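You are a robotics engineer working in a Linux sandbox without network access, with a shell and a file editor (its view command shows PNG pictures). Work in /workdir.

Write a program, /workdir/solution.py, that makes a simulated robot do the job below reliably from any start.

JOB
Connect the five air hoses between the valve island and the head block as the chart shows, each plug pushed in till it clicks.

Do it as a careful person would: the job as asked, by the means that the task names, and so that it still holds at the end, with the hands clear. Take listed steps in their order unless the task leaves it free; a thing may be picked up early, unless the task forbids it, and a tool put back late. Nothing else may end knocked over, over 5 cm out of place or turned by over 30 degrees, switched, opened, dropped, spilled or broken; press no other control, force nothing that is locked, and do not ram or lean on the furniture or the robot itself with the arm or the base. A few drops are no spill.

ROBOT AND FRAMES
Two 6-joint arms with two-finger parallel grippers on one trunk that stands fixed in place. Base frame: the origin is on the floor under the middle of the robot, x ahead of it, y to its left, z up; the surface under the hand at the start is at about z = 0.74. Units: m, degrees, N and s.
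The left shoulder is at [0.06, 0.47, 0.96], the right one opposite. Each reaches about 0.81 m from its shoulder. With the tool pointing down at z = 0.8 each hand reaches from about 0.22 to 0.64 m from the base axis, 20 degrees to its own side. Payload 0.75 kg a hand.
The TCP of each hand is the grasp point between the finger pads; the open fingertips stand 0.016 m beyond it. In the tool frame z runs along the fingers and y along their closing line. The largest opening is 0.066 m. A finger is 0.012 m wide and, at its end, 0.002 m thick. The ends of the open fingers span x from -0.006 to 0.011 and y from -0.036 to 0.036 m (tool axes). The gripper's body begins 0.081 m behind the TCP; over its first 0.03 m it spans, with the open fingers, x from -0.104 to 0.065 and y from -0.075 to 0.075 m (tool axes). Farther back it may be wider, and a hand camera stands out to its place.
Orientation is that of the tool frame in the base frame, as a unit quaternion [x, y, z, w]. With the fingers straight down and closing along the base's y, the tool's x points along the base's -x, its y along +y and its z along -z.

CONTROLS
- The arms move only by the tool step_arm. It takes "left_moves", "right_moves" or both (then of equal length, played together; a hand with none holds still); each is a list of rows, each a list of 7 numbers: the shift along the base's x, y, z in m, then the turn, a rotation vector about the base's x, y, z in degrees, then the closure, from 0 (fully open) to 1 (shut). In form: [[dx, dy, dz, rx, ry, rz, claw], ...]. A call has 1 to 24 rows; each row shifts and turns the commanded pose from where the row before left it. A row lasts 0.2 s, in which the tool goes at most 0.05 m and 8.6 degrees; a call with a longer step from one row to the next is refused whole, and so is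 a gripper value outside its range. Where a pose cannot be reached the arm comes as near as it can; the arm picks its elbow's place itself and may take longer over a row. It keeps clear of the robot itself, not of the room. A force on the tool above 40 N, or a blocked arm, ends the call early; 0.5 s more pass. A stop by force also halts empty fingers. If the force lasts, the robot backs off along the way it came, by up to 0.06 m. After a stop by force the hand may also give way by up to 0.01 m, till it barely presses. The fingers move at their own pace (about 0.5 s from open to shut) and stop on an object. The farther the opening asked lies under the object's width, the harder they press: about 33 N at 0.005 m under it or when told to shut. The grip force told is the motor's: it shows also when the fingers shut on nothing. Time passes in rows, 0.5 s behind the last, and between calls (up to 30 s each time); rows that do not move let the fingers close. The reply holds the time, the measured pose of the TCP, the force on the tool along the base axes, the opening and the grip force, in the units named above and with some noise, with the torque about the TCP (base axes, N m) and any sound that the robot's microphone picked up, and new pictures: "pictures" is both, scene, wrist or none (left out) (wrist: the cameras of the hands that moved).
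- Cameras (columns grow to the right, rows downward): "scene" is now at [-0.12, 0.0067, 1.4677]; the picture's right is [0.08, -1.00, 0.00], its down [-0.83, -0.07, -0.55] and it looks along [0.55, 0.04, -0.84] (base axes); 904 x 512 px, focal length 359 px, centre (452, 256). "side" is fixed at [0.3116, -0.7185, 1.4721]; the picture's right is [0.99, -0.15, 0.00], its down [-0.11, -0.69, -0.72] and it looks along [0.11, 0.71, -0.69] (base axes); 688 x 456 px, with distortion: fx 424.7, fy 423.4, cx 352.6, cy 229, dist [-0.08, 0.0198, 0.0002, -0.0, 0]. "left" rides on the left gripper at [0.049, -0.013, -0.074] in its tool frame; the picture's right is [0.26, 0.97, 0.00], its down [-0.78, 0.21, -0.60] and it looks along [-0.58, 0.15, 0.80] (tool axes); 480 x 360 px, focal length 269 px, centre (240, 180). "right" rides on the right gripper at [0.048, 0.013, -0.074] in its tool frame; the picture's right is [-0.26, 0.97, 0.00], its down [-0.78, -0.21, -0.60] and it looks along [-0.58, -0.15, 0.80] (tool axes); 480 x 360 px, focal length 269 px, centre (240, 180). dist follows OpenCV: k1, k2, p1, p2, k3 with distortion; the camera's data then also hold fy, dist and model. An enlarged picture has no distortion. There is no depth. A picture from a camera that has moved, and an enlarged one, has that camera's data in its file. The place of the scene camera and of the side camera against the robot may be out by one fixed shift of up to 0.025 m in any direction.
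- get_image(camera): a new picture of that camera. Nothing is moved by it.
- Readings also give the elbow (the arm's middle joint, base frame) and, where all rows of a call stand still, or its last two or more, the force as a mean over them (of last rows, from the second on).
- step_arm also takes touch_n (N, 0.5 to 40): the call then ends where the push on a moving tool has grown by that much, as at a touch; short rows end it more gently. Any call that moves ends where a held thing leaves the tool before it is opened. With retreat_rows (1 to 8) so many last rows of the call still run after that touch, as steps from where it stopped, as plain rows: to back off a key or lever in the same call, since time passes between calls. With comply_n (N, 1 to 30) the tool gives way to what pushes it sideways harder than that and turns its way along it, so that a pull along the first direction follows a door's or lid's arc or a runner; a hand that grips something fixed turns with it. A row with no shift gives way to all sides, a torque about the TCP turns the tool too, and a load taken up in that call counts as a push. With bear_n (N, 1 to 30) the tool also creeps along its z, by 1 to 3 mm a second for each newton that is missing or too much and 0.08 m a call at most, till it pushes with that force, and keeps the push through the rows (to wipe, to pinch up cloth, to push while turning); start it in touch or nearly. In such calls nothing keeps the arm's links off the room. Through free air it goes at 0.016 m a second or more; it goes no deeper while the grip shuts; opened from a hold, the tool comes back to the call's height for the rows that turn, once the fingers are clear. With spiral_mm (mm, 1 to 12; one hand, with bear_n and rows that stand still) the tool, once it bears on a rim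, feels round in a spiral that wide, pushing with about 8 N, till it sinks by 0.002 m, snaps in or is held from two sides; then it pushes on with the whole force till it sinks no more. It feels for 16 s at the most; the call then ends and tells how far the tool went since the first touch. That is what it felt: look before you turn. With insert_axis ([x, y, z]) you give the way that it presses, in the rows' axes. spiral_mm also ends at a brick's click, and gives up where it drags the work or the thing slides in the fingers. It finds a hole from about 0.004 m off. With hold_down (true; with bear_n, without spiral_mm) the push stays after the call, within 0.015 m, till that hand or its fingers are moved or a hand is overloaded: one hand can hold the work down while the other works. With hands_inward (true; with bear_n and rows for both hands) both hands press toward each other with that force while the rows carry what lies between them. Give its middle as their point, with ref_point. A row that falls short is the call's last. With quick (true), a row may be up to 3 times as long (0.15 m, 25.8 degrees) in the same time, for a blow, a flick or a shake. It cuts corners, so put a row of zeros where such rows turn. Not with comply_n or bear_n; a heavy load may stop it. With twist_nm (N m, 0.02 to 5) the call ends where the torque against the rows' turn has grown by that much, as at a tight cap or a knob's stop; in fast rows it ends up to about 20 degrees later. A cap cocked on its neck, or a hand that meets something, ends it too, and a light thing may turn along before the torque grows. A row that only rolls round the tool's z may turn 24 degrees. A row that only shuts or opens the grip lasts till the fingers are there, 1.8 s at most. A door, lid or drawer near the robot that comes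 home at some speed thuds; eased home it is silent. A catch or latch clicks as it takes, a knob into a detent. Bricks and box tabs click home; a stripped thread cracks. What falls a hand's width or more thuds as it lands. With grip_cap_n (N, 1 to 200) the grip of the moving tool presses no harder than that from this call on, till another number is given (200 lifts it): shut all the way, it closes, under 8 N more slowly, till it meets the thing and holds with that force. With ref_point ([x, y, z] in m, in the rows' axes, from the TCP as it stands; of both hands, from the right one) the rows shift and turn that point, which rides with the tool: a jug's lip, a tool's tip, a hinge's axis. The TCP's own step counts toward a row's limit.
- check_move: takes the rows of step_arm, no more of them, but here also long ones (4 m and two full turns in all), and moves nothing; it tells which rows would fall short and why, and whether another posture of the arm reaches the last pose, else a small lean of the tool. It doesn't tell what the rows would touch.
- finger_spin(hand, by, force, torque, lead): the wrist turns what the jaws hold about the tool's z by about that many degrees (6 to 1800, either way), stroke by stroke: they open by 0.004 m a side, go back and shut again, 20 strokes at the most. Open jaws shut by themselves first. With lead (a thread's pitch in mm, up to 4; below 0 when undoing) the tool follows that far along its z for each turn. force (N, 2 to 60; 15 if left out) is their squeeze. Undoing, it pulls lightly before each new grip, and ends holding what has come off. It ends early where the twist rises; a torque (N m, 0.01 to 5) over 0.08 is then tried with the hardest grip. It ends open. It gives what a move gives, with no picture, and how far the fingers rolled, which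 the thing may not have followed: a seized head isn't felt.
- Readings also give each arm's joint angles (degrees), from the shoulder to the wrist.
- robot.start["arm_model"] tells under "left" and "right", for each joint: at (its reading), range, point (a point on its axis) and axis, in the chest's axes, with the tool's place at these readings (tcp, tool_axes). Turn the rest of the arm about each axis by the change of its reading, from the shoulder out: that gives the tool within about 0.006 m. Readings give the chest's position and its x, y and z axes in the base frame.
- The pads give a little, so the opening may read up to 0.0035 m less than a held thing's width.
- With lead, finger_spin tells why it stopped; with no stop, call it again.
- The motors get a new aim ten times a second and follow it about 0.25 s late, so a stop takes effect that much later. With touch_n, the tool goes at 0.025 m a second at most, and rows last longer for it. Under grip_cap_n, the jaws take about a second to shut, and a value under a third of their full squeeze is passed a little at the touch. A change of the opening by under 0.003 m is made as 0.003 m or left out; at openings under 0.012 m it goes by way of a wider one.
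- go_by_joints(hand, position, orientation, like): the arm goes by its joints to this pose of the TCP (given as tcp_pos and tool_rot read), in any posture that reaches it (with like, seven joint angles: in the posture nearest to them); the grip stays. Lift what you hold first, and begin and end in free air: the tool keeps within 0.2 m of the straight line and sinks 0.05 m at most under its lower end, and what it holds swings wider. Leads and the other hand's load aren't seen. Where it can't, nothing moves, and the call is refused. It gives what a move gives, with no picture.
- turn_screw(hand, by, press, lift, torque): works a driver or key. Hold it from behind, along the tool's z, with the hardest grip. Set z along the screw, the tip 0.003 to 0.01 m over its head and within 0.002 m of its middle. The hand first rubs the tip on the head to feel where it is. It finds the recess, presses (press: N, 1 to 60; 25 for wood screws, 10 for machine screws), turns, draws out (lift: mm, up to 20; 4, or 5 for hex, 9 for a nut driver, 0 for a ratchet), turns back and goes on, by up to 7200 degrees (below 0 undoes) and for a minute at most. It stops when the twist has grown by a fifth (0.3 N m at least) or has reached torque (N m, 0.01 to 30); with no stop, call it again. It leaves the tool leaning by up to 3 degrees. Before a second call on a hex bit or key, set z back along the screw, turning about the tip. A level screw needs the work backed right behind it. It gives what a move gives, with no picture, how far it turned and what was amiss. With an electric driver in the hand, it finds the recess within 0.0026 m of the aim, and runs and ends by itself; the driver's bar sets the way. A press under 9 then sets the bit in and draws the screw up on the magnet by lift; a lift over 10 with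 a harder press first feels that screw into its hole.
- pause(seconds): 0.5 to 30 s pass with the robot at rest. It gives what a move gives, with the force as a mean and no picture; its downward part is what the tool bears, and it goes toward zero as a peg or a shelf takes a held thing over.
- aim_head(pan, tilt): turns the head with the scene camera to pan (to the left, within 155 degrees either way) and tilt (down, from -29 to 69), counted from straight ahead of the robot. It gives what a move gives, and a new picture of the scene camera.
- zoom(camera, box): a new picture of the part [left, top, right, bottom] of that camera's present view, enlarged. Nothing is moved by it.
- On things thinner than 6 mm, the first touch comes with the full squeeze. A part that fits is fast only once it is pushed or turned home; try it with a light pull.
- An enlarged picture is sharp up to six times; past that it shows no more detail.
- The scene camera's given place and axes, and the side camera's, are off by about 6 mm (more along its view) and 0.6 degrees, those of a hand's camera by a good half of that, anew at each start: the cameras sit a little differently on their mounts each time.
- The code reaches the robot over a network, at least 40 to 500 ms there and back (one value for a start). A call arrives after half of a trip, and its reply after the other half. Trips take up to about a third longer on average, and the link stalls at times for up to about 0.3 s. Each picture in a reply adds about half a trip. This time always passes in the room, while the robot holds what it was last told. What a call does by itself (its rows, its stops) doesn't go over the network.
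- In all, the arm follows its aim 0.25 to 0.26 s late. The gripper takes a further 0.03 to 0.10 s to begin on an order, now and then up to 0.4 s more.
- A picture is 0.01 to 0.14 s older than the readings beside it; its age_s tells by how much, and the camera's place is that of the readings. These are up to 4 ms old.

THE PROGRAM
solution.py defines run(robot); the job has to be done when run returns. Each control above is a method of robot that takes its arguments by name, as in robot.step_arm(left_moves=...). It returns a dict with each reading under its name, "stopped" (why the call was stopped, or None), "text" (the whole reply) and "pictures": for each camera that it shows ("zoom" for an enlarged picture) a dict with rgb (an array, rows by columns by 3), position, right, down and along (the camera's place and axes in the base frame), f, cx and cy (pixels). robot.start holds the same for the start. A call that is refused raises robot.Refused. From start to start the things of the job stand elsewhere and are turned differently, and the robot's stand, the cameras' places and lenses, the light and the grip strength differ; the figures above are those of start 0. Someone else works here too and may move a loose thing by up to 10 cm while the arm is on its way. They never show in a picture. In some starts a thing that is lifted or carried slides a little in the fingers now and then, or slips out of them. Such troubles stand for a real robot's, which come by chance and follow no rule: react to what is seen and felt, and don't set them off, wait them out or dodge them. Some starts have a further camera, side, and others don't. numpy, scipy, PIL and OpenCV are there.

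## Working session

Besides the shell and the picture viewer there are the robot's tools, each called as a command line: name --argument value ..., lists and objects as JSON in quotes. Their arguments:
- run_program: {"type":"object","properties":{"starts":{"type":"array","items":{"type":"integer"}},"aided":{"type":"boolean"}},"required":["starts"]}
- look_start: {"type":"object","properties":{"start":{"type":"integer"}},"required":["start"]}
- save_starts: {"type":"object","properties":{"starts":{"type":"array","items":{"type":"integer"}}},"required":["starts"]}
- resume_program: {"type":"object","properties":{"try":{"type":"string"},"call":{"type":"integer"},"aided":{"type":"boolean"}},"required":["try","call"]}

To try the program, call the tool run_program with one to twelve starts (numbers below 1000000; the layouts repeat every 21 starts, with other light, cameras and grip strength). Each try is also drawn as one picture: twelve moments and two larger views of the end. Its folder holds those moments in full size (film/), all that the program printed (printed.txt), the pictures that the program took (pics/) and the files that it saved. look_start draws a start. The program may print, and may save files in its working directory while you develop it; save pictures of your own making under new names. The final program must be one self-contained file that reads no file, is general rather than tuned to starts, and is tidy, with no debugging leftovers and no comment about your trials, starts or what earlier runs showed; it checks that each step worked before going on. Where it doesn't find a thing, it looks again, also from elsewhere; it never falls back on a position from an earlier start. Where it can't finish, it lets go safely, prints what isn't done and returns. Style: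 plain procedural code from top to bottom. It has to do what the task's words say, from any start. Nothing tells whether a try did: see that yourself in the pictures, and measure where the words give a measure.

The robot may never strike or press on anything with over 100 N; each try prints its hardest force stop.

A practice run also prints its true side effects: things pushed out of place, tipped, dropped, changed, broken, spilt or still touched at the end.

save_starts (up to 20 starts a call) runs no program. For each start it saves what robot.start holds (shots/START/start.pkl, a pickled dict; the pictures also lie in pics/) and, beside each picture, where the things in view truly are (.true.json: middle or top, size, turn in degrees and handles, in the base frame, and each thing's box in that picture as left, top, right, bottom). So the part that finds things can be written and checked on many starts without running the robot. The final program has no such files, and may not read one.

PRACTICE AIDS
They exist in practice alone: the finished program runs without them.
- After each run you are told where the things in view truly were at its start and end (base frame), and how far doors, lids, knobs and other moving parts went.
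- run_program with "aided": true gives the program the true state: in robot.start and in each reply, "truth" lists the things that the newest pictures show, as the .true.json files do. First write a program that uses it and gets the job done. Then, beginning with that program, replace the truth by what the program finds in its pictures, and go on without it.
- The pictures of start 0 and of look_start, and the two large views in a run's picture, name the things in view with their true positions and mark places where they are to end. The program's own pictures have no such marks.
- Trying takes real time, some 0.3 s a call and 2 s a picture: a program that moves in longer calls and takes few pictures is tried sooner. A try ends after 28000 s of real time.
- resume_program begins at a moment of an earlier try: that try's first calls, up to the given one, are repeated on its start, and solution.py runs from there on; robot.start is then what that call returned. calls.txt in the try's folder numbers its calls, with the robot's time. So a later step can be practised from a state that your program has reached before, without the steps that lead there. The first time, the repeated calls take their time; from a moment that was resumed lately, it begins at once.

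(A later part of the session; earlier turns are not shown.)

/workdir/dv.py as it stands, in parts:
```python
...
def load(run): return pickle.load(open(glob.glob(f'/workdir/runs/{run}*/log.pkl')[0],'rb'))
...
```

run_program --starts '[42,43,44,45,46,47,48,49]' --aided true

```text
start 42: the program ran to its end; ended at 1102 s after 585 calls; force stops 0; side effects: none; picture: runs/013_start42/film.png
truly, at the start (base frame, m): red hose middle [0.395, -0.145, 0.743]; red plug middle [0.379, 0.11, 0.747], turned -4.0 degrees; red plug middle [0.428, -0.4, 0.747], turned 9.0 degrees; blue hose middle [0.485, 0.017, 0.743]; blue plug middle [0.542, 0.267, 0.747], turned -13.0 degrees; blue plug middle [0.43, -0.234, 0.747], turned -18.0 degrees; yellow hose middle [0.243, 0.028, 0.743]; yellow plug middle [0.246, 0.285, 0.747], turned -1.0 degrees; yellow plug middle [0.239, -0.229, 0.747], turned -1.0 degrees; green hose middle [0.431, -0.064, 0.743]; green plug middle [0.384, 0.189, 0.747], turned 8.0 degrees; green plug middle [0.488, -0.314, 0.747], turned 13.0 degrees; black hose middle [0.334, 0.021, 0.743]; black plug middle [0.373, 0.275, 0.747], turned -16.0 degrees; black plug middle [0.298, -0.233, 0.747], turned -9.0 degrees; splitter cube middle [0.505, -0.39, 0.752], turned -90.0 degrees
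truly, at the end (base frame, m): red hose middle [0.406, 0.023, 0.76]; red plug middle [0.52, 0.176, 0.78], turned -90.0 degrees; red plug middle [0.52, -0.11, 0.78], turned 91.0 degrees; blue hose middle [0.406, 0.019, 0.76]; blue plug middle [0.52, 0.134, 0.78], turned 90.0 degrees; blue plug middle [0.519, -0.068, 0.78], turned 90.0 degrees; yellow hose middle [0.413, -0.079, 0.764]; yellow plug middle [0.52, 0.092, 0.78], turned -89.0 degrees; yellow plug middle [0.52, -0.236, 0.78], turned 91.0 degrees; green hose middle [0.407, -0.07, 0.763]; green plug middle [0.52, 0.05, 0.78], turned -89.0 degrees; green plug middle [0.52, -0.152, 0.78], turned 89.0 degrees; black hose middle [0.326, -0.078, 0.751]; black plug middle [0.52, 0.008, 0.78], turned -90.0 degrees; black plug middle [0.31, -0.278, 0.747], turned 36.0 degrees; cube seat middle [0.505, -0.465, 0.753], turned -90.0 degrees
quit
ends 9 t 1101.8 real 1921 cpu 170

start 43: the program ran to its end; ended at 1100 s after 703 calls; force stops 2, the hardest at 69 N; side effects: ah black a is still touched; picture: runs/013_start43/film.png
truly, at the start (base frame, m): red hose middle [0.35, -0.008, 0.743]; red plug middle [0.356, 0.249, 0.747], turned -2.0 degrees; red plug middle [0.339, -0.265, 0.747], turned -2.0 degrees; blue hose middle [0.458, 0.119, 0.743]; blue plug middle [0.428, 0.374, 0.747], turned 7.0 degrees; blue plug middle [0.492, -0.136, 0.747], turned 7.0 degrees; yellow hose middle [0.245, 0.133, 0.743]; yellow plug middle [0.269, 0.388, 0.747], turned -5.0 degrees; yellow plug middle [0.221, -0.123, 0.747], turned -5.0 degrees; green hose middle [0.389, 0.055, 0.743]; green plug middle [0.397, 0.312, 0.747], turned -2.0 degrees; green plug middle [0.38, -0.202, 0.747],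 turned -2.0 degrees; black hose middle [0.281, 0.042, 0.743]; black plug middle [0.293, 0.299, 0.747], turned -3.0 degrees; black plug middle [0.265, -0.215, 0.747], turned -3.0 degrees; splitter cube middle [0.505, -0.29, 0.752], turned -90.0 degrees
truly, at the end (base frame, m): red hose middle [0.406, 0.131, 0.759]; red plug middle [0.52, 0.276, 0.78], turned -92.0 degrees; red plug middle [0.52, -0.01, 0.78], turned 92.0 degrees; blue hose middle [0.347, 0.074, 0.751]; blue plug middle [0.52, 0.234, 0.78], turned -89.0 degrees; blue plug middle [0.262, -0.145, 0.748], turned -149.0 degrees; yellow hose middle [0.308, 0.073, 0.752]; yellow plug middle [0.52, 0.192, 0.78], turned -90.0 degrees; yellow plug middle [0.19, -0.13, 0.747], turned 3.0 degrees; green hose middle [0.394, 0.052, 0.76]; green plug middle [0.52, 0.15, 0.78], turned -91.0 degrees; green plug middle [0.52, -0.052, 0.78], turned 91.0 degrees; black hose middle [0.319, -0.003, 0.753]; black plug middle [0.502, 0.107, 0.784], turned 99.0 degrees; black plug middle [0.303, -0.219, 0.747], turned -159.0 degrees; hose chart middle [0.772, -0.023, 0.873], turned -104.0 degrees
quit
ends 6 t 1100.5 real 2162 cpu 198

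start 44: the program ran to its end; ended at 1101 s after 733 calls; force stops 0; side effects: none; picture: runs/013_start44/film.png
truly, at the start (base frame, m): red hose middle [0.337, -0.027, 0.743]; red plug middle [0.334, 0.229, 0.747], turned 0.0 degrees; red plug middle [0.337, -0.285, 0.747], turned 0.0 degrees; blue hose middle [0.441, -0.094, 0.743]; blue plug middle [0.438, 0.163, 0.747], turned 1.0 degrees; blue plug middle [0.448, -0.351, 0.747], turned 1.0 degrees; yellow hose middle [0.284, -0.141, 0.743]; yellow plug middle [0.259, 0.112, 0.747], turned 0.0 degrees; yellow plug middle [0.311, -0.394, 0.747], turned 2.0 degrees; green hose middle [0.403, -0.02, 0.743]; green plug middle [0.392, 0.237, 0.747], turned 2.0 degrees; green plug middle [0.413, -0.277, 0.747], turned 2.0 degrees; black hose middle [0.299, 0.016, 0.744]; black plug middle [0.29, 0.27, 0.747], turned -2.0 degrees; black plug middle [0.262, -0.232, 0.747], turned -24.0 degrees; splitter cube middle [0.505, -0.39, 0.752], turned -90.0 degrees
truly, at the end (base frame, m): red hose middle [0.337, -0.021, 0.753]; red plug middle [0.331, 0.188, 0.747], turned -25.0 degrees; red plug middle [0.52, -0.11, 0.78], turned 88.0 degrees; blue hose middle [0.403, 0.005, 0.766]; blue plug middle [0.52, 0.134, 0.78], turned -89.0 degrees; blue plug middle [0.52, -0.068, 0.78], turned 89.0 degrees; yellow hose middle [0.341, -0.096, 0.751]; yellow plug middle [0.247, 0.135, 0.747], turned 10.0 degrees; yellow plug middle [0.52, -0.236, 0.78], turned 90.0 degrees; green hose middle [0.397, -0.042, 0.759]; green plug middle [0.52, 0.05, 0.78], turned -90.0 degrees; green plug middle [0.52, -0.152, 0.78], turned 90.0 degrees; black hose middle [0.364, -0.086, 0.751]; black plug middle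 [0.419, 0.105, 0.747], turned -45.0 degrees; black plug middle [0.52, -0.194, 0.78], turned 88.0 degrees; cube seat middle [0.505, -0.465, 0.753], turned -90.0 degrees
quit
ends 7 t 1100.6 real 1887 cpu 216

start 45: the program ran to its end; ended at 1101 s after 550 calls; force stops 2, the hardest at 40 N; side effects: none; picture: runs/013_start45/film.png
truly, at the start (base frame, m): red hose middle [0.355, -0.103, 0.743]; red plug middle [0.328, 0.153, 0.747], turned 6.0 degrees; red plug middle [0.379, -0.359, 0.747], turned 6.0 degrees; blue hose middle [0.453, -0.028, 0.744]; blue plug middle [0.461, 0.228, 0.747], turned -2.0 degrees; blue plug middle [0.443, -0.285, 0.747], turned -1.0 degrees; yellow hose middle [0.224, -0.006, 0.743]; yellow plug middle [0.223, 0.251, 0.747], turned 0.0 degrees; yellow plug middle [0.224, -0.263, 0.747], turned 0.0 degrees; green hose middle [0.428, -0.014, 0.743]; green plug middle [0.376, 0.237, 0.747], turned 12.0 degrees; green plug middle [0.484, -0.265, 0.747], turned 12.0 degrees; black hose middle [0.284, 0.015, 0.743]; black plug middle [0.3, 0.271, 0.747], turned -4.0 degrees; black plug middle [0.264, -0.241, 0.747], turned -4.0 degrees
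truly, at the end (base frame, m): red hose middle [0.405, 0.03, 0.757]; red plug middle [0.52, 0.176, 0.78], turned -87.0 degrees; red plug middle [0.519, -0.11, 0.78], turned 91.0 degrees; blue hose middle [0.204, 0.023, 0.075]; blue plug middle [0.169, -0.049, 0.064], turned -46.0 degrees; blue plug middle [0.21, -0.039, 0.055], turned -85.0 degrees; yellow hose middle [0.324, -0.037, 0.751]; yellow plug middle [0.52, 0.092, 0.78], turned -93.0 degrees; yellow plug middle [0.22, -0.258, 0.747], turned -5.0 degrees; green hose middle [0.392, -0.07, 0.753]; green plug middle [0.52, 0.05, 0.78], turned -92.0 degrees; green plug middle [0.448, -0.288, 0.747], turned -152.0 degrees; black hose middle [0.394, -0.09, 0.759]; black plug middle [0.52, 0.008, 0.78], turned -92.0 degrees; black plug middle [0.52, -0.194, 0.78], turned 90.0 degrees; splitter cube middle [0.505, -0.39, 0.752], turned -90.0 degrees
quit
ends 6 t 1101.0 real 2364 cpu 123

start 46: the program ran to its end; ended at 1101 s after 609 calls; force stops 0; side effects: none; picture: runs/013_start46/film.png
truly, at the start (base frame, m): red hose middle [0.347, 0.033, 0.744]; red plug middle [0.371, 0.287, 0.747], turned -1.0 degrees; red plug middle [0.322, -0.219, 0.747], turned 6.0 degrees; blue hose middle [0.42, -0.079, 0.743]; blue plug middle [0.354, 0.166, 0.747], turned 23.0 degrees; blue plug middle [0.439, -0.334, 0.747], turned 1.0 degrees; yellow hose middle [0.234, -0.059, 0.743]; yellow plug middle [0.255, 0.197, 0.747], turned -5.0 degrees; yellow plug middle [0.213, -0.315, 0.747], turned -5.0 degrees; green hose middle [0.459, 0.022, 0.743]; green plug middle [0.421, 0.276, 0.747], turned 11.0 degrees; green plug middle [0.493, -0.232, 0.747], turned 8.0 degrees; black hose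 middle [0.346, -0.046, 0.743]; black plug middle [0.3, 0.206, 0.747], turned 8.0 degrees; black plug middle [0.389, -0.299, 0.747], turned 10.0 degrees; splitter cube middle [0.505, -0.39, 0.752], turned -90.0 degrees
truly, at the end (base frame, m): red hose middle [0.404, 0.032, 0.766]; red plug middle [0.52, 0.176, 0.78], turned -92.0 degrees; red plug middle [0.52, -0.11, 0.78], turned 89.0 degrees; blue hose middle [0.398, 0.008, 0.762]; blue plug middle [0.52, 0.134, 0.78], turned -90.0 degrees; blue plug middle [0.52, -0.068, 0.78], turned 91.0 degrees; yellow hose middle [0.412, -0.069, 0.771]; yellow plug middle [0.52, 0.092, 0.78], turned -91.0 degrees; yellow plug middle [0.519, -0.236, 0.78], turned 88.0 degrees; green hose middle [0.397, -0.037, 0.76]; green plug middle [0.52, 0.05, 0.78], turned -91.0 degrees; green plug middle [0.52, -0.152, 0.78], turned 90.0 degrees; black hose middle [0.361, -0.053, 0.75]; black plug middle [0.303, 0.186, 0.747], turned 6.0 degrees; black plug middle [0.52, -0.194, 0.78], turned 90.0 degrees; cube seat middle [0.505, -0.465, 0.753], turned -90.0 degrees
quit
ends 9 t 1100.9 real 1829 cpu 165

start 47: the program ran to its end; ended at 1103 s after 695 calls; force stops 0; side effects: none; picture: runs/013_start47/film.png
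truly, at the start (base frame, m): red hose middle [0.34, 0.01, 0.743]; red plug middle [0.335, 0.267, 0.747], turned 0.0 degrees; red plug middle [0.34, -0.247, 0.747], turned 1.0 degrees; blue hose middle [0.495, 0.017, 0.743]; blue plug middle [0.517, 0.273, 0.747], turned -5.0 degrees; blue plug middle [0.475, -0.24, 0.747], turned -5.0 degrees; yellow hose middle [0.309, -0.126, 0.743]; yellow plug middle [0.311, 0.131, 0.747], turned 0.0 degrees; yellow plug middle [0.307, -0.383, 0.747], turned 0.0 degrees; green hose middle [0.455, -0.108, 0.743]; green plug middle [0.495, 0.146, 0.747], turned -9.0 degrees; green plug middle [0.415, -0.362, 0.747], turned -9.0 degrees; black hose middle [0.255, -0.05, 0.743]; black plug middle [0.287, 0.205, 0.747], turned -8.0 degrees; black plug middle [0.22, -0.304, 0.747], turned -8.0 degrees; splitter cube middle [0.505, -0.39, 0.752], turned -90.0 degrees
truly, at the end (base frame, m): red hose middle [0.412, 0.026, 0.759]; red plug middle [0.52, 0.176, 0.78], turned -92.0 degrees; red plug middle [0.52, -0.11, 0.78], turned 90.0 degrees; blue hose middle [0.425, -0.003, 0.762]; blue plug middle [0.52, 0.134, 0.78], turned -87.0 degrees; blue plug middle [0.52, -0.068, 0.78], turned 90.0 degrees; yellow hose middle [0.414, -0.069, 0.76]; yellow plug middle [0.52, 0.092, 0.78], turned -91.0 degrees; yellow plug middle [0.52, -0.236, 0.78], turned 90.0 degrees; green hose middle [0.427, 0.002, 0.753]; green plug middle [0.459, 0.24, 0.747], turned -7.0 degrees; green plug middle [0.52, -0.152, 0.78], turned 90.0 degrees; black hose middle [0.394, -0.087, 0.759]; black plug middle [0.52, 0.008, 0.78], turned -91.0 degrees; black plug middle [0.52, -0.194, 0.78], turned 88.0 degrees; cube seat middle [0.505, -0.465, 0.753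], turned -90.0 degrees
quit
ends 9 t 1102.5 real 1866 cpu 167

start 48: the program ran to its end; ended at 1064 s after 692 calls; force stops 6, the hardest at 44 N; side effects: none; picture: runs/013_start48/film.png
truly, at the start (base frame, m): red hose middle [0.453, -0.148, 0.744]; red plug middle [0.512, 0.101, 0.747], turned -25.0 degrees; red plug middle [0.408, -0.401, 0.747], turned -9.0 degrees; blue hose middle [0.484, -0.041, 0.743]; blue plug middle [0.483, 0.216, 0.747], turned -1.0 degrees; blue plug middle [0.489, -0.298, 0.747], turned 1.0 degrees; yellow hose middle [0.264, -0.104, 0.743]; yellow plug middle [0.271, 0.153, 0.747], turned -2.0 degrees; yellow plug middle [0.257, -0.361, 0.747], turned -1.0 degrees; green hose middle [0.395, -0.036, 0.743]; green plug middle [0.408, 0.221, 0.747], turned -3.0 degrees; green plug middle [0.381, -0.293, 0.747], turned -3.0 degrees; black hose middle [0.296, 0.02, 0.743]; black plug middle [0.309, 0.276, 0.747], turned -4.0 degrees; black plug middle [0.307, -0.236, 0.747], turned 12.0 degrees
truly, at the end (base frame, m): red hose middle [0.415, 0.007, 0.758]; red plug middle [0.52, 0.176, 0.78], turned -90.0 degrees; red plug middle [0.52, -0.11, 0.78], turned 91.0 degrees; blue hose middle [0.445, 0.066, 0.768]; blue plug middle [0.519, 0.134, 0.78], turned -90.0 degrees; blue plug middle [0.52, -0.068, 0.78], turned 90.0 degrees; yellow hose middle [0.413, -0.069, 0.766]; yellow plug middle [0.52, 0.092, 0.78], turned -91.0 degrees; yellow plug middle [0.52, -0.236, 0.78], turned 90.0 degrees; green hose middle [0.394, -0.053, 0.759]; green plug middle [0.52, 0.05, 0.78], turned -91.0 degrees; green plug middle [0.52, -0.152, 0.78], turned 90.0 degrees; black hose middle [0.402, -0.063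, 0.758]; black plug middle [0.52, 0.008, 0.78], turned -88.0 degrees; black plug middle [0.519, -0.194, 0.78], turned 91.0 degrees; cube seat middle [0.505, -0.465, 0.753], turned -90.0 degrees
All five hoses are connected.
ends 10 t 1064.1 real 2065 cpu 113

start 49: the program ran to its end; ended at 1102 s after 572 calls; force stops 0; side effects: none; picture: runs/013_start49/film.png
truly, at the start (base frame, m): red hose middle [0.349, -0.112, 0.746]; red plug middle [0.34, 0.143, 0.747], turned 175.0 degrees; red plug middle [0.408, -0.361, 0.747], turned 17.0 degrees; blue hose middle [0.456, -0.005, 0.744]; blue plug middle [0.435, 0.251, 0.747], turned 3.0 degrees; blue plug middle [0.488, -0.259, 0.747], turned 3.0 degrees; yellow hose middle [0.295, 0.034, 0.743]; yellow plug middle [0.325, 0.29, 0.747], turned -7.0 degrees; yellow plug middle [0.266, -0.221, 0.747], turned -7.0 degrees; green hose middle [0.458, -0.058, 0.743]; green plug middle [0.473, 0.196, 0.747], turned 0.0 degrees; green plug middle [0.434, -0.312, 0.747], turned -1.0 degrees; black hose middle [0.398, -0.129, 0.743]; black plug middle [0.461, 0.119, 0.747], turned -24.0 degrees; black plug middle [0.341, -0.38, 0.747], turned -10.0 degrees; splitter cube middle [0.505, -0.39, 0.752], turned -90.0 degrees
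truly, at the end (base frame, m): red hose middle [0.408, 0.023, 0.759]; red plug middle [0.519, 0.176, 0.78], turned -90.0 degrees; red plug middle [0.52, -0.11, 0.78], turned 90.0 degrees; blue hose middle [0.403, 0.032, 0.763]; blue plug middle [0.52, 0.134, 0.78], turned -89.0 degrees; blue plug middle [0.52, -0.068, 0.78], turned 88.0 degrees; yellow hose middle [0.413, -0.071, 0.76]; yellow plug middle [0.52, 0.092, 0.78], turned -89.0 degrees; yellow plug middle [0.52, -0.236, 0.78], turned 89.0 degrees; green hose middle [0.409, -0.041, 0.764]; green plug middle [0.52, 0.051, 0.779], turned -92.0 degrees; green plug middle [0.52, -0.152, 0.78], turned 89.0 degrees; black hose middle [0.356, -0.089, 0.752]; black plug middle [0.395, 0.107, 0.747], turned -31.0 degrees; black plug middle [0.52, -0.194, 0.78], turned 88.0 degrees; cube seat middle [0.505, -0.465, 0.753], turned -90.0 degrees
quit
ends 9 t 1101.7 real 1817 cpu 155
```

```bash
cd /workdir; cat > tr.py <<'E'
import sys,re,glob
# compact view of a trace: one line per attempt
for run in sys.argv[1:]:
    print('==',run)
    cur=''
    for l in open(glob.glob(f'/workdir/runs/{run}*/trace.txt')[0]):
        w=l.split()
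        if len(w)<3: continue
        k=w[2]
        if k=='ends':
            if cur: print(cur)
            cur='%s t%d e%d'%(w[0],float(w[1]),l.count('|'))
        elif k=='grasp':
            m=re.findall(r'-?[\d.]+',l.split(w[4],1)[1])
            cur+=' g(%s %.2f,%.2f y%s %s)'%(w[4][:3]+w[3][0].upper(),float(m[0]),float(m[1]),m[3],'/'.join(x.rstrip('.') for x in m[4:7]))
        elif k=='lying': cur+=' l%s'%w[3].lstrip('0')
        elif k=='closed': cur+=' w%.1f'%(float(w[3])*1000)
        elif k=='held':
            m=[float(x) for x in re.findall(r'-?\d+\.?\d*',l.split('held')[1])]
            cur+=' h(%.1f %.0f,%.0f t%.0f)'%(m[0],m[1],m[3],m[4])
        elif k=='lay': cur+=' LAY'
        elif k=='lined': cur+=' lined'
        elif k=='press' and 'snap' in l: cur+=' snap%s'%w[3]
        elif k=='press' and w[3]=='0' and 'snap' not in cur[-8:]: cur+=' miss'
        elif k=='DONE': cur+=' DONE'
        elif k in('STOP','HEARD'): cur+=' <%s>'%' '.join(w[2:9])[:45]
        elif k.isupper(): cur+=' '+k
    print(cur)
E
python3 tr.py 013_start42 013_start43 013_start44 013_start45
```

```text
== 013_start42
39 t60 e10 g(greR 0.49,-0.32 y-78 10/22/6) l1.79 l1.74 l1.66 w12.9 h(1.2 1,14 t23) h(1.3 2,14 t24) h(1.3 2,14 t24) lined snap16 DONE
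77 t130 e9 g(redR 0.43,-0.40 y-78 0/22/0) l1.82 l1.8 l1.53 w12.9 h(1.5 3,11 t21) h(1.5 3,11 t21) h(1.4 3,11 t21) lined snap16 DONE
115 t200 e8 g(blaL 0.37,0.28 y78 0/22/0) l1.85 l1.83 l1.57 w12.9 h(1.5 3,12 t22) h(1.2 4,13 t28) h(1.2 4,13 t26) lined h(1.3 3,12 t22) h(1.2 4,13 t27) lined h(1.4 4,11 t22) h(1.2 4,13 t28) lined h(1.2 4,13 t27) h(1.2 4,13 t25) lined LAY
159 t284 e7 g(greL 0.51,-0.16 y36 )
162 t297 e7 g(bluR 0.53,0.19 y-96 )
165 t311 e7 g(blaL 0.41,0.12 y24 0/22/0) l1.72 l1.8 l1.65 w12.5 h(1.5 4,11 t22) h(1.3 5,12 t26) h(1.2 5,12 t26) lined h(1.5 5,11 t22) h(1.4 5,11 t22) lined snap19 DONE
209 t389 e6 g(blaR 0.31,-0.28 y-48 0/22/0)
216 t408 e5 g(yelL 0.25,0.28 y84 10/22/12) l1.27 l1.26 l1.16 w12.5 h(1.3 2,15 t23) h(1.4 2,15 t23) h(1.4 2,15 t23) lined snap16 DONE
254 t478 e5 g(yelR 0.23,-0.23 y-84 -20/22/-12) l1.51 l1.53 l1.3 w12.9 h(1.4 0,15 t22) h(1.4 1,17 t22) LAY
281 t537 e5 g(greL 0.39,0.17 y108 0/22/0) l1.37 l1.34 l1.19 w12.5 h(1.1 4,18 t22) LAY
302 t579 e4 g(yelR 0.45,-0.28 y-54 0/22/0) l1.66 l1.66 l1.4 w12.9 h(1.5 3,11 t22) h(1.5 3,12 t18) h(1.4 3,12 t18) lined snap16 DONE
340 t646 e3 g(bluL 0.55,0.28 y60 0/0/0) l1.34 l1.26 g(bluL 0.55,0.28 y64 0/0/-12) l1.37 l1.34 l1.33 w13.3 LAY
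366 t696 e4 g(bluR 0.51,0.14 y84 )
369 t709 e4 g(redL 0.37,0.15 y60 0/22/0) l1.31 l1.31 l1.27 w12.5 h(1.3 2,16 t22) LAY
390 t750 e4 g(greL 0.41,0.20 y96 0/22/0) l1.26 l1.43 l1.29 w12.9 h(1.3 3,13 t20) h(1.2 3,13 t20) h(1.1 3,13 t19) lined snap16 DONE
428 t820 e3 g(redL 0.38,0.15 y54 0/22/0) l1.41 l1.46 l1.43 w12.9 h(1.3 3,16 t22) LAY
449 t861 e3 g(redL 0.39,0.14 y54 0/22/0) l1.47 l1.52 l1.39 w12.9 h(1.2 3,13 t23) h(1.3 2,14 t22) h(1.2 2,14 t22) lined snap16 DONE
487 t926 e2 g(bluL 0.43,0.29 y90 0/22/0) l1.46 l1.51 l1.33 w12.5 h(1.3 4,12 t24) h(1.3 4,12 t23) h(1.2 4,12 t23) lined snap16 DONE
525 t993 e1 g(bluR 0.43,-0.20 y-66 0/22/0) l1.38 l1.53 l1.29 w12.5 h(1.1 2,17 t15) LAY
546 t1031 e1 g(bluR 0.39,-0.24 y-90 0/22/0) l1.72 l1.74 l1.51 w12.5 h(1.3 3,12 t20) h(1.4 3,12 t15) h(1.4 3,12 t15) lined snap16 DONE
== 013_start43
39 t49 e10 g(bluR 0.49,-0.13 y-84 20/22/12) l1.58 l1.52 l1.4 w12.9 h(1.4 -0,17 t23) LAY
60 t87 e10 g(redR 0.34,-0.27 y-90 0/22/0) l1.63 l1.7 l1.53 w12.9 h(1.5 3,12 t23) h(1.4 3,12 t23) h(1.3 3,12 t23) lined snap19 DONE
99 t150 e9 g(blaL 0.29,0.31 y84 0/22/0) l1.89 l1.97 l1.7 w12.9 h(1.5 3,11 t23) h(1.2 4,13 t29) h(1.1 5,13 t32) lined h(1.1 4,13 t28) h(1.1 5,13 t32) lined h(1.0 4,13 t28) h(1.1 4,13 t30) lined miss h(1.0 5,16 t38) LAY
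152 t234 e8 g(greR 0.38,-0.20 y-96 0/22/0) l1.58 l1.61 l1.48 w12.9 h(1.4 3,11 t21) h(1.3 3,11 t21) h(1.2 3,11 t21) lined snap16 DONE
190 t296 e7 g(bluR 0.45,-0.14 y-78 0/22/0) l1.69 l1.7 l1.56 w12.9 h(1.4 4,11 t22) h(1.2 3,11 t27) h(1.3 4,11 t22) lined h(1.3 4,11 t22) h(1.3 4,11 t22) lined h(1.4 4,11 t22) h(1.4 4,11 t22) lined h(1.4 4,11 t22) h(0.2 4,10 t27) LAY
236 t365 e6 g(blaR 0.52,-0.42 y-174 20/22/-12)
247 t381 e6 g(bluL 0.37,0.12 y60 0/22/0) l1.56 l1.64 l1.38 w12.9 h(1.2 3,12 t22) h(1.3 3,12 t21) h(1.2 3,12 t21) lined snap19 DONE
286 t441 e6 g(redL 0.37,0.30 y48 0/22/0) l1.47 l1.5 l1.28 w12.9 h(1.3 4,12 t24) h(1.3 4,12 t23) h(1.3 3,12 t23) lined snap19 DONE
325 t499 e4 g(blaL 0.50,0.13 y-6 0/22/0) l1.6 l1.65 l1.51 w12.9 h(1.1 -1,14 t42) LAY
346 t537 e5 g(blaR 0.29,-0.21 y-72 0/22/0)
355 t548 e5 g(blaR 0.27,-0.30 y162 -10/22/6)
367 t564 e4 g(blaL 0.48,0.16 y12 0/22/0) l1.85 l1.92 l1.78 w12.9 h(1.0 4,14 t27) h(1.1 5,16 t35) LAY
394 t612 e4 g(bluR 0.26,-0.15 y-72 -20/22/0) <STOP stopped in row 6 (right hand):>
403 t625 e4 g(blaL 0.49,0.15 y12 0/22/0) l1.79 l1.88 l1.69 w12.9 h(1.0 4,12 t24) h(1.0 4,15 t31) LAY
430 t672 e4 g(yelL 0.27,0.40 y84 0/22/6) l1.35 l1.29 l1.24 w12.9 h(1.4 2,12 t21) h(1.5 2,12 t21) h(1.4 2,12 t21) lined snap19 DONE
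469 t731 e3 g(blaL 0.46,0.13 y6 0/22/0) l1.83 l2.03 l1.74 w12.9 h(1.2 3,12 t24) h(1.2 3,14 t30) h(1.0 4,13 t33) lined miss h(0.8 3,18 t36) LAY
512 t799 e3 g(greL 0.40,0.31 y54 0/22/0) l1.38 l1.46 l1.3 w12.9 h(1.2 4,11 t22) h(1.2 4,11 t22) h(1.1 4,11 t22) lined snap19 DONE
551 t856 e2 g(bluR 0.25,-0.11 y-102 0/22/0) <STOP stopped in row 6 (right hand):>
566 t883 e2 g(blaR 0.47,0.12 y0 )
570 t892 e2 g(blaL 0.47,0.12 y0 0/22/0) l1.83 l2.07 l1.72 w12.9 h(1.3 4,11 t22) h(1.2 5,12 t29) h(1.0 4,15 t31) LAY
599 t940 e2 g(blaR 0.35,0.10 y-174 180/22/12)
607 t950 e1 g(blaL 0.45,0.12 y6 0/22/0) l1.83 l1.98 l1.7 w12.9 h(1.2 4,10 t22) h(1.2 4,12 t27) h(1.1 4,13 t29) lined h(1.2 4,11 t25) h(1.1 4,13 t29) lined h(1.2 4,11 t24) h(1.1 4,13 t29) lined h(1.3 3,12 t24) h(1.1 4,13 t28) lined LAY
651 t1015 e1 g(blaL 0.45,0.12 y6 0/22/0) l1.87 l2.02 l1.72 w12.9 h(1.3 5,10 t23) h(1.2 5,13 t28) h(1.0 5,14 t31) LAY
680 t1064 e1 g(blaL 0.46,0.11 y6 0/22/0) l1.85 l2.05 l1.76 w12.9 h(1.4 3,11 t22) h(1.2 4,13 t30) h(1.0 3,14 t28) lined
== 013_start44
39 t46 e10 g(bluR 0.45,-0.35 y-84 0/22/0) l1.72 l1.74 l1.5 w12.8 h(1.4 4,11 t21) h(1.4 4,11 t21) h(1.3 4,12 t21) lined snap16 DONE
77 t106 e9 g(bluL 0.43,0.18 y102 0/22/0) l1.56 l1.56 l1.39 w12.8 h(1.3 2,12 t24) h(1.3 2,12 t24) h(1.2 2,12 t24) lined snap19 DONE
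116 t166 e8 g(blaL 0.29,0.28 y90 0/22/0) l2.0 l1.98 l1.77 w12.8 h(0.9 2,16 t32) LAY
137 t203 e8 g(blaR 0.26,-0.26 y-114 0/22/-6) l1.85 l1.87 l1.66 w13.1 h(1.0 5,17 t39) LAY
158 t241 e7 g(greR 0.41,-0.27 y-90 0/22/0) l1.7 l1.7 l1.46 w12.8 h(1.4 3,11 t21) h(1.4 3,11 t21) h(1.3 3,11 t21) lined snap16 DONE
196 t299 e6 g(yelR 0.31,-0.39 y-90 0/22/0) l1.56 l1.53 l1.33 w12.8 h(1.4 4,11 t21) h(1.4 4,11 t21) h(1.4 4,11 t21) lined snap19 DONE
235 t356 e5 g(greL 0.40,0.23 y84 0/22/0) l1.36 l1.39 l1.24 w12.8 h(1.0 3,12 t25) h(1.3 2,12 t24) h(1.2 2,12 t24) lined snap19 DONE
274 t414 e4 g(blaL 0.30,0.19 y90 0/22/0) l2.0 l1.98 l1.79 w12.8 h(1.5 3,11 t22) h(1.1 4,15 t35) LAY
301 t463 e3 g(blaL 0.38,0.08 y42 0/22/0)
307 t475 e2 g(yelL 0.26,0.12 y90 10/22/0)
315 t486 e1 g(redL 0.33,0.24 y90 0/22/0)
329 t505 e3 g(redR 0.33,0.06 y-72 0/0/6)
346 t536 e3 g(blaR 0.19,-0.18 y-96 0/10/-32)
359 t558 e1 g(yelL 0.26,0.05 y-90 -10/22/0)
378 t586 e2 g(redR 0.34,-0.29 y-84 0/22/0) l1.73 l1.72 l1.45 w15.0 h(1.3 3,12 t22) LAY
399 t615 e2 g(blaL 0.35,0.04 y24 0/22/0)
407 t631 e2 g(redL 0.33,0.22 y90 0/22/0)
417 t644 e1 g(redR 0.30,-0.29 y-84 0/22/0) l1.71 l1.68 l1.48 w15.0 h(1.4 4,10 t23) LAY
438 t683 e3 g(blaR 0.35,-0.34 y-84 0/22/0) l2.1 l2.14 l1.79 w12.8 h(1.3 4,13 t15) h(1.4 4,13 t21) h(1.6 4,13 t21) lined snap19 DONE
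477 t741 e2 g(redR 0.33,-0.28 y-72 0/22/0) l1.82 l1.79 l1.56 w12.8 h(1.2 4,12 t16) h(1.5 3,11 t20) h(1.4 3,11 t21) lined snap16 DONE
515 t795 e3 g(yelL 0.25,0.14 y102 0/22/6)
523 t806 e2 g(blaL 0.41,0.11 y60 0/22/0)
532 t816 e1 g(redL 0.33,0.20 y60 0/22/0)
564 t855 e0
565 t855 e3 g(blaL 0.35,0.03 y36 0/22/0)
575 t869 e3 g(yelL 0.25,0.14 y102 0/22/6)
587 t885 e2 g(blaL 0.41,0.11 y60 0/22/0)
597 t902 e2 g(blaL 0.35,0.05 y-144 0/22/0)
606 t912 e1 g(redL 0.33,0.20 y60 0/22/0)
643 t969 e0
644 t969 e3 g(yelL 0.25,0.14 y102 0/22/6)
653 t983 e2 g(blaL 0.41,0.11 y60 0/22/0)
663 t997 e2 g(redL 0.33,0.20 y60 0/22/0)
673 t1012 e1 g(blaL 0.35,0.03 y36 0/22/0)
690 t1034 e1 g(redL 0.29,0.22 y60 0/22/0)
730 t1094 e0
731 t1094 e3 g(yelL 0.25,0.14 y102 0/22/6)
== 013_start45
39 t68 e10 g(bluR 0.44,-0.30 y-90 0/22/0) l1.59 l1.55 l1.4 w12.5 h(1.3 4,12 t23) h(1.3 4,15 t18) LAY
66 t132 e10 g(bluL 0.45,0.21 y114 0/22/-12) l1.47 l1.57 l1.39 w13.3 h(1.1 4,16 t15) LAY
87 t180 e10 g(greR 0.48,-0.28 y-78 10/22/0) l1.59 l1.6 g(greR 0.48,-0.28 y-82 10/22/6) l1.56 l1.46 l.78 w0.0
109 t227 e10 g(redR 0.38,-0.37 y-84 0/22/0) l1.59 l1.51 l1.44 w12.5 h(1.3 3,12 t22) h(1.3 3,12 t21) h(1.2 3,12 t22) lined snap16 DONE
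147 t303 e9 g(blaR 0.26,-0.25 y-96 0/22/-6) l1.86 l1.87 l1.61 w12.5 h(1.2 3,13 t15) h(1.4 3,13 t20) h(1.5 3,13 t20) lined h(1.5 3,13 t20) h(1.4 3,13 t20) lined snap22 DONE
192 t391 e8 g(greR 0.49,-0.28 y-72 0/22/12) l1.56 l1.46 g(greR 0.49,-0.29 y-74 10/22/12) l1.48 l1.43 l.78 w12.5 h(1.0 -8,23 t16) LAY
219 t448 e8 g(bluR 0.45,-0.01 y30 0/22/0) l1.38 l1.38 l1.32 w12.5 h(1.2 7,11 t22) LAY <HEARD heard: thud>
245 t512 e4 g(blaL 0.30,0.18 y84 0/22/0) l1.74 l1.79 l1.52 w12.5 h(1.2 3,13 t21) <HEARD heard: thud, thud> h(1.1 3,13 t25) h(1.2 4,12 t24) lined snap16 DONE
283 t588 e3 g(redL 0.34,0.18 y60 0/22/0) l1.4 l1.42 l1.23 w12.9 h(1.3 3,12 t22) h(1.3 3,12 t22) h(1.2 3,12 t22) lined snap19 DONE
322 t661 e2 g(greL 0.39,0.20 y84 0/22/0) l1.33 l1.36 l1.2 w12.5 h(1.1 2,13 t24) h(1.2 2,12 t22) h(1.1 2,12 t22) lined snap16 DONE
360 t735 e1 g(greR 0.45,-0.30 y-60 0/22/0) <STOP stopped in row 17 (right hand):>
370 t760 e1 g(yelL 0.23,0.25 y90 20/22/12) l1.26 l1.22 g(yelL 0.22,0.25 y85 0/0/18) l1.24 l1.2 l1.15 w13.3 LAY
396 t810 e1 g(yelL 0.31,0.22 y66 0/22/0) l1.29 l1.27 l1.14 w12.5 h(1.3 3,12 t23) h(1.4 3,12 t22) h(1.4 3,12 t22) lined snap16 DONE
466 t949 e1 g(yelR 0.43,0.08 y24 0/22/12)
526 t1055 e0
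527 t1055 e1 g(greR 0.45,-0.30 y-60 0/22/0) <STOP stopped in row 3 (right hand):>
```

```bash
cd /workdir; python3 tr.py 013_start46 013_start47 013_start48 013_start49 | sed -E 's/ l1\.[0-9]+ l1\.[0-9]+ l1\.[0-9]+//g'; grep -h STOP runs/013*/trace.txt | cut -c1-230
```

```text
== 013_start46
39 t54 e9 g(bluR 0.44,-0.34 y-90 0/22/0) w12.7 h(1.4 4,11 t23) h(1.3 4,11 t24) h(1.3 4,11 t24) lined snap16 DONE
77 t119 e8 g(greR 0.49,-0.24 y-84 20/22/12) w12.7 h(1.3 0,15 t23) h(1.2 0,15 t23) h(1.2 0,15 t23) lined snap16 DONE
115 t182 e6 g(greL 0.43,0.26 y78 0/22/0) w12.7 h(1.2 5,11 t23) h(1.2 5,12 t29) h(0.9 6,12 t30) lined h(1.3 5,11 t23) h(1.2 5,11 t24) lined snap19 DONE
159 t254 e5 g(redR 0.32,-0.23 y-90 0/22/0) w12.7 h(1.4 4,11 t22) h(1.3 4,11 t22) h(1.3 3,11 t21) lined snap16 DONE
197 t318 e5 g(blaR 0.38,-0.31 y-84 0/22/0) l2.05 l2.01 l1.83 w12.7 h(1.5 3,12 t23) h(1.4 3,12 t23) h(1.5 2,12 t22) lined snap19 DONE
236 t383 e3 g(blaL 0.30,0.18 y96 0/22/0)
243 t402 e2 g(bluL 0.35,0.22 y84 0/22/0) w12.9 h(1.4 1,14 t24) h(1.4 2,14 t25) h(1.2 1,14 t24) lined snap22 DONE
283 t467 e3 g(redL 0.37,0.27 y66 0/22/0) w12.7 h(1.3 4,11 t23) h(1.4 4,11 t22) h(1.4 4,11 t22) lined snap16 DONE
321 t527 e2 g(blaL 0.56,-0.04 y168 )
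324 t534 e1 g(yelL 0.25,0.20 y90 0/22/12) w13.0 h(1.3 5,14 t23) h(1.4 5,13 t23) h(1.4 5,14 t23) lined snap16 DONE
366 t605 e1 g(blaL 0.19,0.19 y90 0/0/32)
373 t619 e1 g(blaL 0.55,-0.04 y168 )
384 t646 e1 g(yelR 0.22,-0.28 y-108 -10/22/-12) w12.7 h(1.4 3,13 t24) h(1.3 3,13 t25) h(1.2 3,13 t24) lined snap16 DONE
434 t733 e1 g(blaL 0.19,0.06 y96 0/10/32)
441 t747 e1 g(blaL 0.55,-0.04 y168 )
456 t779 e1 g(blaL 0.17,0.12 y96 0/10/32)
483 t835 e0
484 t835 e1 g(blaL 0.29,0.19 y102 0/22/0)
491 t851 e1 g(blaL 0.56,-0.04 y168 )
498 t867 e1 g(blaL 0.19,0.19 y90 0/0/32)
517 t907 e1 g(blaL 0.19,0.06 y96 0/10/32)
544 t963 e0
545 t963 e1 g(blaL 0.30,0.19 y96 0/22/0)
556 t989 e1 g(blaL 0.19,0.19 y90 0/0/32)
563 t1003 e1 g(blaL 0.55,-0.04 y168 )
578 t1035 e1 g(blaL 0.19,0.05 y96 0/10/32)
605 t1092 e0
606 t1092 e1 g(blaL 0.29,0.19 y96 0/22/0)
== 013_start47
39 t48 e10 g(blaR 0.55,-0.04 y168 168/22/18) l.62 g(blaR 0.54,-0.01 y-125 180/22/-12)
50 t76 e10 g(blaL 0.28,0.21 y84 0/22/0) l1.95 l2.04 l1.79 w12.9 h(1.6 3,11 t24) h(1.2 5,12 t31) h(1.0 4,14 t31) lined h(1.0 4,12 t30) h(1.1 4,12 t29) lined miss h(1.0 5,13 t32) h(1.1 8,9 t35) LAY
100 t156 e9 g(bluR 0.47,-0.25 y-90 20/22/0) l1.65 l1.72 g(bluR 0.48,-0.24 y-98 20/22/12) w13.2 h(1.2 4,15 t18) LAY
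127 t198 e10 g(greR 0.41,-0.37 y-102 0/22/0) w13.0 h(1.1 3,13 t16) h(1.4 3,11 t22) h(1.3 3,11 t23) lined snap16 DONE
165 t256 e9 g(blaR 0.55,-0.04 y168 168/22/18) l.7 g(blaR 0.54,-0.01 y-143 168/22/24)
176 t284 e9 g(redR 0.33,-0.25 y-90 0/22/0) w13.0 h(1.1 3,12 t15) h(1.5 3,11 t21) h(1.4 3,11 t22) lined snap19 DONE
215 t342 e7 g(bluR 0.45,-0.31 y-90 0/22/0) w13.0 h(1.5 2,12 t21) h(1.5 2,11 t21) h(1.4 2,12 t21) lined snap19 DONE
254 t403 e6 g(blaL 0.39,0.08 y36 0/22/0) l2.05 l2.01 l1.86 w12.7 h(1.5 4,11 t22) h(1.3 5,12 t28) h(1.0 5,12 t30) lined h(1.1 4,12 t25) h(1.1 5,13 t29) lined h(1.5 4,11 t22) h(1.2 4,10 t20) lined snap22 DONE
304 t474 e5 g(greL 0.50,0.17 y90 -20/22/-12) l1.31 l1.29 g(greL 0.50,0.17 y91 0/0/-24) w12.9 LAY <HEARD heard: thud>
330 t517 e5 g(bluL 0.53,0.23 y66 -20/22/-12) l1.43 l1.45 g(bluL 0.53,0.22 y76 180/22/6) w13.0 LAY
357 t565 e4 g(redL 0.33,0.26 y90 0/22/0) w12.7 h(1.4 4,10 t23) h(1.4 4,10 t23) h(1.4 4,10 t23) lined snap16 DONE
395 t622 e3 g(bluL 0.41,0.22 y114 0/22/0) w12.9 h(1.4 3,11 t22) h(1.4 3,11 t22) h(1.3 3,11 t22) lined snap16 DONE
433 t680 e2 g(yelR 0.30,-0.39 y-90 0/22/0) w12.9 h(1.4 3,11 t22) h(1.5 3,11 t21) h(1.4 3,11 t21) lined snap19 DONE
472 t737 e1 g(yelL 0.30,0.14 y78 0/22/0) w12.7 h(1.5 4,12 t23) h(1.6 4,11 t23) h(1.5 4,12 t23) lined snap16 DONE
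510 t791 e1 g(blaR 0.36,-0.03 y48 0/22/0)
525 t822 e1 g(blaR 0.20,-0.34 y-102 0/22/-32) l1.98 l2.01 l1.71 w12.7 LAY
545 t853 e1 g(blaR 0.29,-0.34 y-84 0/22/0) l2.04 l2.04 l1.77 w13.0 h(1.6 3,11 t21) h(1.5 2,12 t20) h(1.6 3,12 t20) lined snap19 DONE
596 t931 e1 g(greL 0.42,0.04 y-174 180/10/0)
623 t978 e0
636 t1000 e1 g(greL 0.42,0.04 y-174 180/10/0)
663 t1047 e0
676 t1069 e1 g(greL 0.42,0.04 y180 180/10/0)
== 013_start48
39 t49 e10 g(bluR 0.49,-0.30 y-90 20/22/12) w12.9 h(1.4 4,14 t20) h(1.3 4,14 t18) h(1.3 4,14 t20) lined snap16 DONE
77 t110 e9 g(blaL 0.30,0.28 y90 0/22/0) w12.9 h(1.5 4,11 t22) h(1.2 4,11 t25) h(1.1 4,12 t26) lined snap19 DONE
116 t174 e8 g(blaR 0.31,-0.27 y-72 0/22/0) l2.26 l2.22 l1.94 w12.9 h(1.3 4,11 t14) h(1.6 4,11 t20) h(1.7 4,11 t20) lined snap16 DONE
154 t235 e7 g(redR 0.41,-0.41 y-90 0/22/0) w12.9 h(1.1 3,12 t15) h(1.4 3,11 t21) h(1.3 3,12 t21) lined snap16 DONE
192 t295 e6 g(greR 0.38,-0.30 y-96 0/22/0) w12.9 h(1.4 4,11 t21) h(1.3 4,11 t21) h(1.2 4,11 t21) lined snap19 DONE
231 t357 e5 g(yelR 0.25,-0.37 y-90 -10/22/0) w12.6 h(1.5 4,11 t21) h(1.5 4,11 t21) h(1.4 4,11 t21) lined snap19 DONE
270 t418 e4 g(greL 0.41,0.20 y72 0/22/0) w12.6 h(1.3 3,12 t22) h(1.3 3,12 t22) h(1.3 3,12 t22) lined snap19 DONE
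309 t475 e3 g(bluL 0.46,0.19 y102 -20/22/-6) w12.6 h(1.4 4,12 t20) h(1.3 4,12 t13) h(1.3 4,12 t13) lined <STOP stopped in row 3 (left hand):> <STOP stopped in row 3 (left hand):> <STOP stopped in row 3 (left hand):> miss h(1.3 4,12 t13) h(1.2 4,12 t13) lined <STOP stopped in row 3 (left hand):> miss h(1.3 4,11 t14) h(1.3 4,12 t13) lined <STOP stopped in row 3 (left hand):> <STOP stopped in row 3 (left hand):> miss h(1.3 4,12 t13) LAY
405 t612 e2 g(bluL 0.46,0.15 y60 0/22/0) w12.9 h(1.4 4,11 t21) h(1.2 3,11 t21) h(1.2 3,11 t21) lined snap16 DONE
443 t668 e1 g(yelL 0.26,0.14 y90 0/22/6) w12.9 h(1.4 3,12 t20) h(1.5 3,12 t19) h(1.5 3,12 t19) lined snap16 DONE
501 t762 e1 g(redL 0.41,0.15 y66 0/22/0) w12.6 h(1.3 -2,17 t21) h(1.3 -2,17 t20) LAY
540 t827 e1 g(redL 0.43,0.11 y54 0/22/0)
563 t866 e1 g(redL 0.44,0.19 y48 0/22/0) l1.31
588 t907 e1 g(redL 0.44,0.20 y48 0/22/0) l1.37 l.92 g(redL 0.46,0.20 y33 0/22/-6)
617 t952 e1 g(redL 0.44,0.20 y54 0/22/0) l1.32 l1.06 l.76 w12.0 h(0.8 14,14 t20) LAY
654 t1011 e1 g(redL 0.42,0.21 y78 0/22/0) w12.6 h(1.4 3,12 t22) h(1.4 3,12 t22) h(1.3 3,12 t22) lined snap16 DONE
== 013_start49
39 t59 e10 g(bluR 0.48,-0.27 y-90 20/22/12) w13.3 h(1.5 2,15 t24) h(1.6 2,15 t23) h(1.5 1,15 t23) lined snap19 DONE
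78 t130 e9 g(redR 0.41,-0.37 y-66 0/22/0) w12.7 h(1.1 2,14 t17) h(1.5 2,12 t23) h(1.4 2,12 t23) lined snap19 DONE
117 t199 e8 g(blaR 0.33,-0.39 y-102 0/22/0)
124 t220 e8 g(greR 0.43,-0.32 y-90 0/22/0) w12.7 h(1.5 2,11 t22) h(1.5 2,12 t22) h(1.4 2,12 t22) lined snap16 DONE
162 t291 e7 g(blaL 0.45,0.12 y84 0/22/-6) l1.67 l1.57 g(blaL 0.46,0.12 y-109 10/22/12) l1.23 g(blaL 0.46,0.11 y78 -10/22/-12) l1.56 l1.01
183 t345 e7 g(yelR 0.26,-0.23 y-90 0/22/-6) w12.7 h(1.6 2,13 t21) h(1.5 2,13 t20) h(1.4 2,13 t20) lined snap16 DONE
221 t414 e6 g(blaL 0.45,0.12 y84 0/22/-6) l1.66 l1.57 g(blaL 0.46,0.12 y-109 10/22/12) l1.25 g(blaL 0.46,0.11 y79 0/22/-12) l1.55 l1.5 l.98 w13.3 h(1.5 5,18 t22) LAY
254 t485 e5 g(greL 0.47,0.19 y90 -10/22/-12) w12.7 h(1.1 2,15 t22) h(1.3 1,15 t20) h(1.2 1,15 t21) lined snap22 DONE
294 t555 e4 g(yelL 0.30,0.18 y90 0/22/0) w12.7 h(1.2 4,12 t24) h(1.4 4,12 t23) h(1.4 4,12 t23) lined snap16 DONE
332 t623 e4 g(blaL 0.39,0.12 y78 0/22/0) w12.7 h(1.3 4,12 t23) h(1.1 4,15 t29) LAY
359 t678 e3 g(redL 0.34,0.16 y60 0/22/0) w12.7 h(1.2 4,12 t24) h(1.2 4,12 t23) h(1.2 4,11 t23) lined snap13 DONE
396 t742 e2 g(blaL 0.41,0.08 y36 0/22/0)
403 t759 e1 g(bluL 0.44,0.26 y84 0/22/0) w12.7 h(1.1 4,12 t23) h(1.2 4,12 t23) h(1.2 4,11 t23) lined snap13 DONE
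440 t824 e2 g(blaR 0.34,0.04 y-126 180/0/0)
447 t842 e1 g(blaL 0.37,0.10 y72 0/22/0)
458 t868 e1 g(blaL 0.19,0.17 y96 0/10/32)
477 t909 e1 g(blaL 0.19,0.29 y96 0/10/32)
492 t944 e1 g(blaR 0.18,-0.21 y-102 0/22/-32)
515 t992 e1 g(blaR 0.34,-0.37 y-102 0/22/0) l2.06 l2.12 l1.79 w12.7 h(1.7 2,11 t22) h(1.4 1,13 t20) h(1.5 1,12 t21) lined snap16 DONE
565 t1083 e1 g(blaL 0.30,0.00 y-156 10/22/0)
 402  625.2 STOP stopped in row 6 (right hand): the force on the tool passed its limit at 69 N (the readings are from after the stop); the commanded pose is now the me [ 0.257 -0.315  0.761]
 557  869.3 STOP stopped in row 6 (right hand): the force on the tool passed its limit at 49 N (the readings are from after the stop); the commanded pose is now the me [ 0.245 -0.354  0.761]
 365  748.4 STOP stopped in row 17 (right hand): the force on the tool passed its limit at 40 N (the readings are from after the stop); the commanded pose is now the m [ 0.355 -0.13   0.829]
 544 1090.7 STOP stopped in row 3 (right hand): the force on the tool passed its limit at 40 N (the readings are from after the stop); the commanded pose is now the me [ 0.555 -0.227  0.855]
 343  527.0 STOP stopped in row 3 (left hand): the force on the tool passed its limit at 40 N (the readings are from after the stop); the commanded pose is now the mea [0.517 0.13  0.793]
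 344  528.3 STOP stopped in row 3 (left hand): the force on the tool passed its limit at 44 N (the readings are from after the stop); the commanded pose is now the mea [0.517 0.13  0.793]
 345  529.6 STOP stopped in row 3 (left hand): the force on the tool passed its limit at 43 N (the readings are from after the stop); the commanded pose is now the mea [0.517 0.129 0.793]
 366  556.2 STOP stopped in row 3 (left hand): the force on the tool passed its limit at 40 N (the readings are from after the stop); the commanded pose is now the mea [0.518 0.13  0.792]
 389  585.8 STOP stopped in row 3 (left hand): the force on the tool passed its limit at 40 N (the readings are from after the stop); the commanded pose is now the mea [0.517 0.129 0.793]
 391  588.1 STOP stopped in row 3 (left hand): the force on the tool passed its limit at 40 N (the readings are from after the stop); the commanded pose is now the mea [0.517 0.129 0.793]
```

```bash
cd /workdir; awk '$1>=394 && $1<=403' runs/013_start43/trace.txt | cut -c1-220; echo; awk '$1>=360 && $1<=370' runs/013_start45/trace.txt | cut -c1-220; python3 - <<'E'
from dv import *
L,E=load('013_start43')
for n in range(394,404):
    e=L[n];kw=e['call'][1]
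    print(n,e['call'][0],len(kw.get('right_moves',[])),e['right_tcp_pos'],e['right_joint angles'],e['right_wrist_force'],e['stopped'] and e['stopped'][:40])
for ev in E:
    if ev['kind']=='move' and 394<=ev['n']<=403: print(ev['n'],ev['p'],ev['got'][0],np.degrees(ev['sag']))
L,E=load('013_start45')
for n in range(360,370):
    e=L[n];kw=e['call'][1]
    print(n,e['call'][0],len(kw.get('right_moves',[])),e['right_tcp_pos'],e['right_joint angles'],e['right_wrist_force'],e['stopped'] and e['stopped'][:40])
for ev in E:
    if ev['kind']=='move' and 355<=ev['n']<=370: print(ev['n'],ev['side'],ev['p'],ev['got'][0],np.degrees(ev['sag']))
E
```

```text
 394  612.0 ends blue/h 0.264,-0.147 s1.00 c5.0 | yellow/v 0.269,0.398 s1.00 c5.7 | green/v 0.405,0.310 s1.00 c10.3 | black/v 0.486,0.148 s0.72 c5.7 |
 395  618.0 grasp right blue [ 0.264 -0.147  0.747] -72 [-20.  22.   0.] 0.0005637173842611785
 399  620.9    truth red [0.52, 0.276, 0.78] yaw -92.0 tilt 89 red [0.52, -0.01, 0.78] yaw 92.0 tilt 91 blue [0.52, 0.234, 0.78] yaw -90.0 tilt 90
 399  620.9 blue head 3
 402  625.2 STOP stopped in row 6 (right hand): the force on the tool passed its limit at 69 N (the readings are from after the stop); the commanded pose is now the me [ 0.257 -0.315  0.761]
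 403  625.2 ends blue/h 0.253,-0.110 s0.48 c7.5 | yellow/v 0.269,0.398 s1.00 c5.7 | green/v 0.404,0.309 s1.00 c10.4 | black/v 0.489,0.149 s0.74 c5.6 |

 360  735.2 ends green/h 0.446,-0.302 s0.98 c2.3 |
 361  740.0 grasp right green [ 0.446 -0.302  0.747] -60 [ 0. 22.  0.] 0.020964325452548994
 364  743.1    truth red [0.52, 0.176, 0.78] yaw -87.0 tilt 91 red [0.519, -0.11, 0.78] yaw 91.0 tilt 90 green [0.52, 0.05, 0.78] yaw -92.0 tilt 89
 364  743.1 green head 3
 365  748.4 STOP stopped in row 17 (right hand): the force on the tool passed its limit at 40 N (the readings are from after the stop); the commanded pose is now the m [ 0.355 -0.13   0.829]
 369  755.5    truth red [0.52, 0.176, 0.78] yaw -87.0 tilt 91 red [0.519, -0.11, 0.78] yaw 91.0 tilt 90 green [0.52, 0.05, 0.78] yaw -92.0 tilt 89
 370  760.1 ends yellow/v 0.227,0.250 s1.00 c3.6 |Traceback (most recent call last):
  File "<stdin>", line 5, in <module>
KeyError: 'right_tcp_pos'
```

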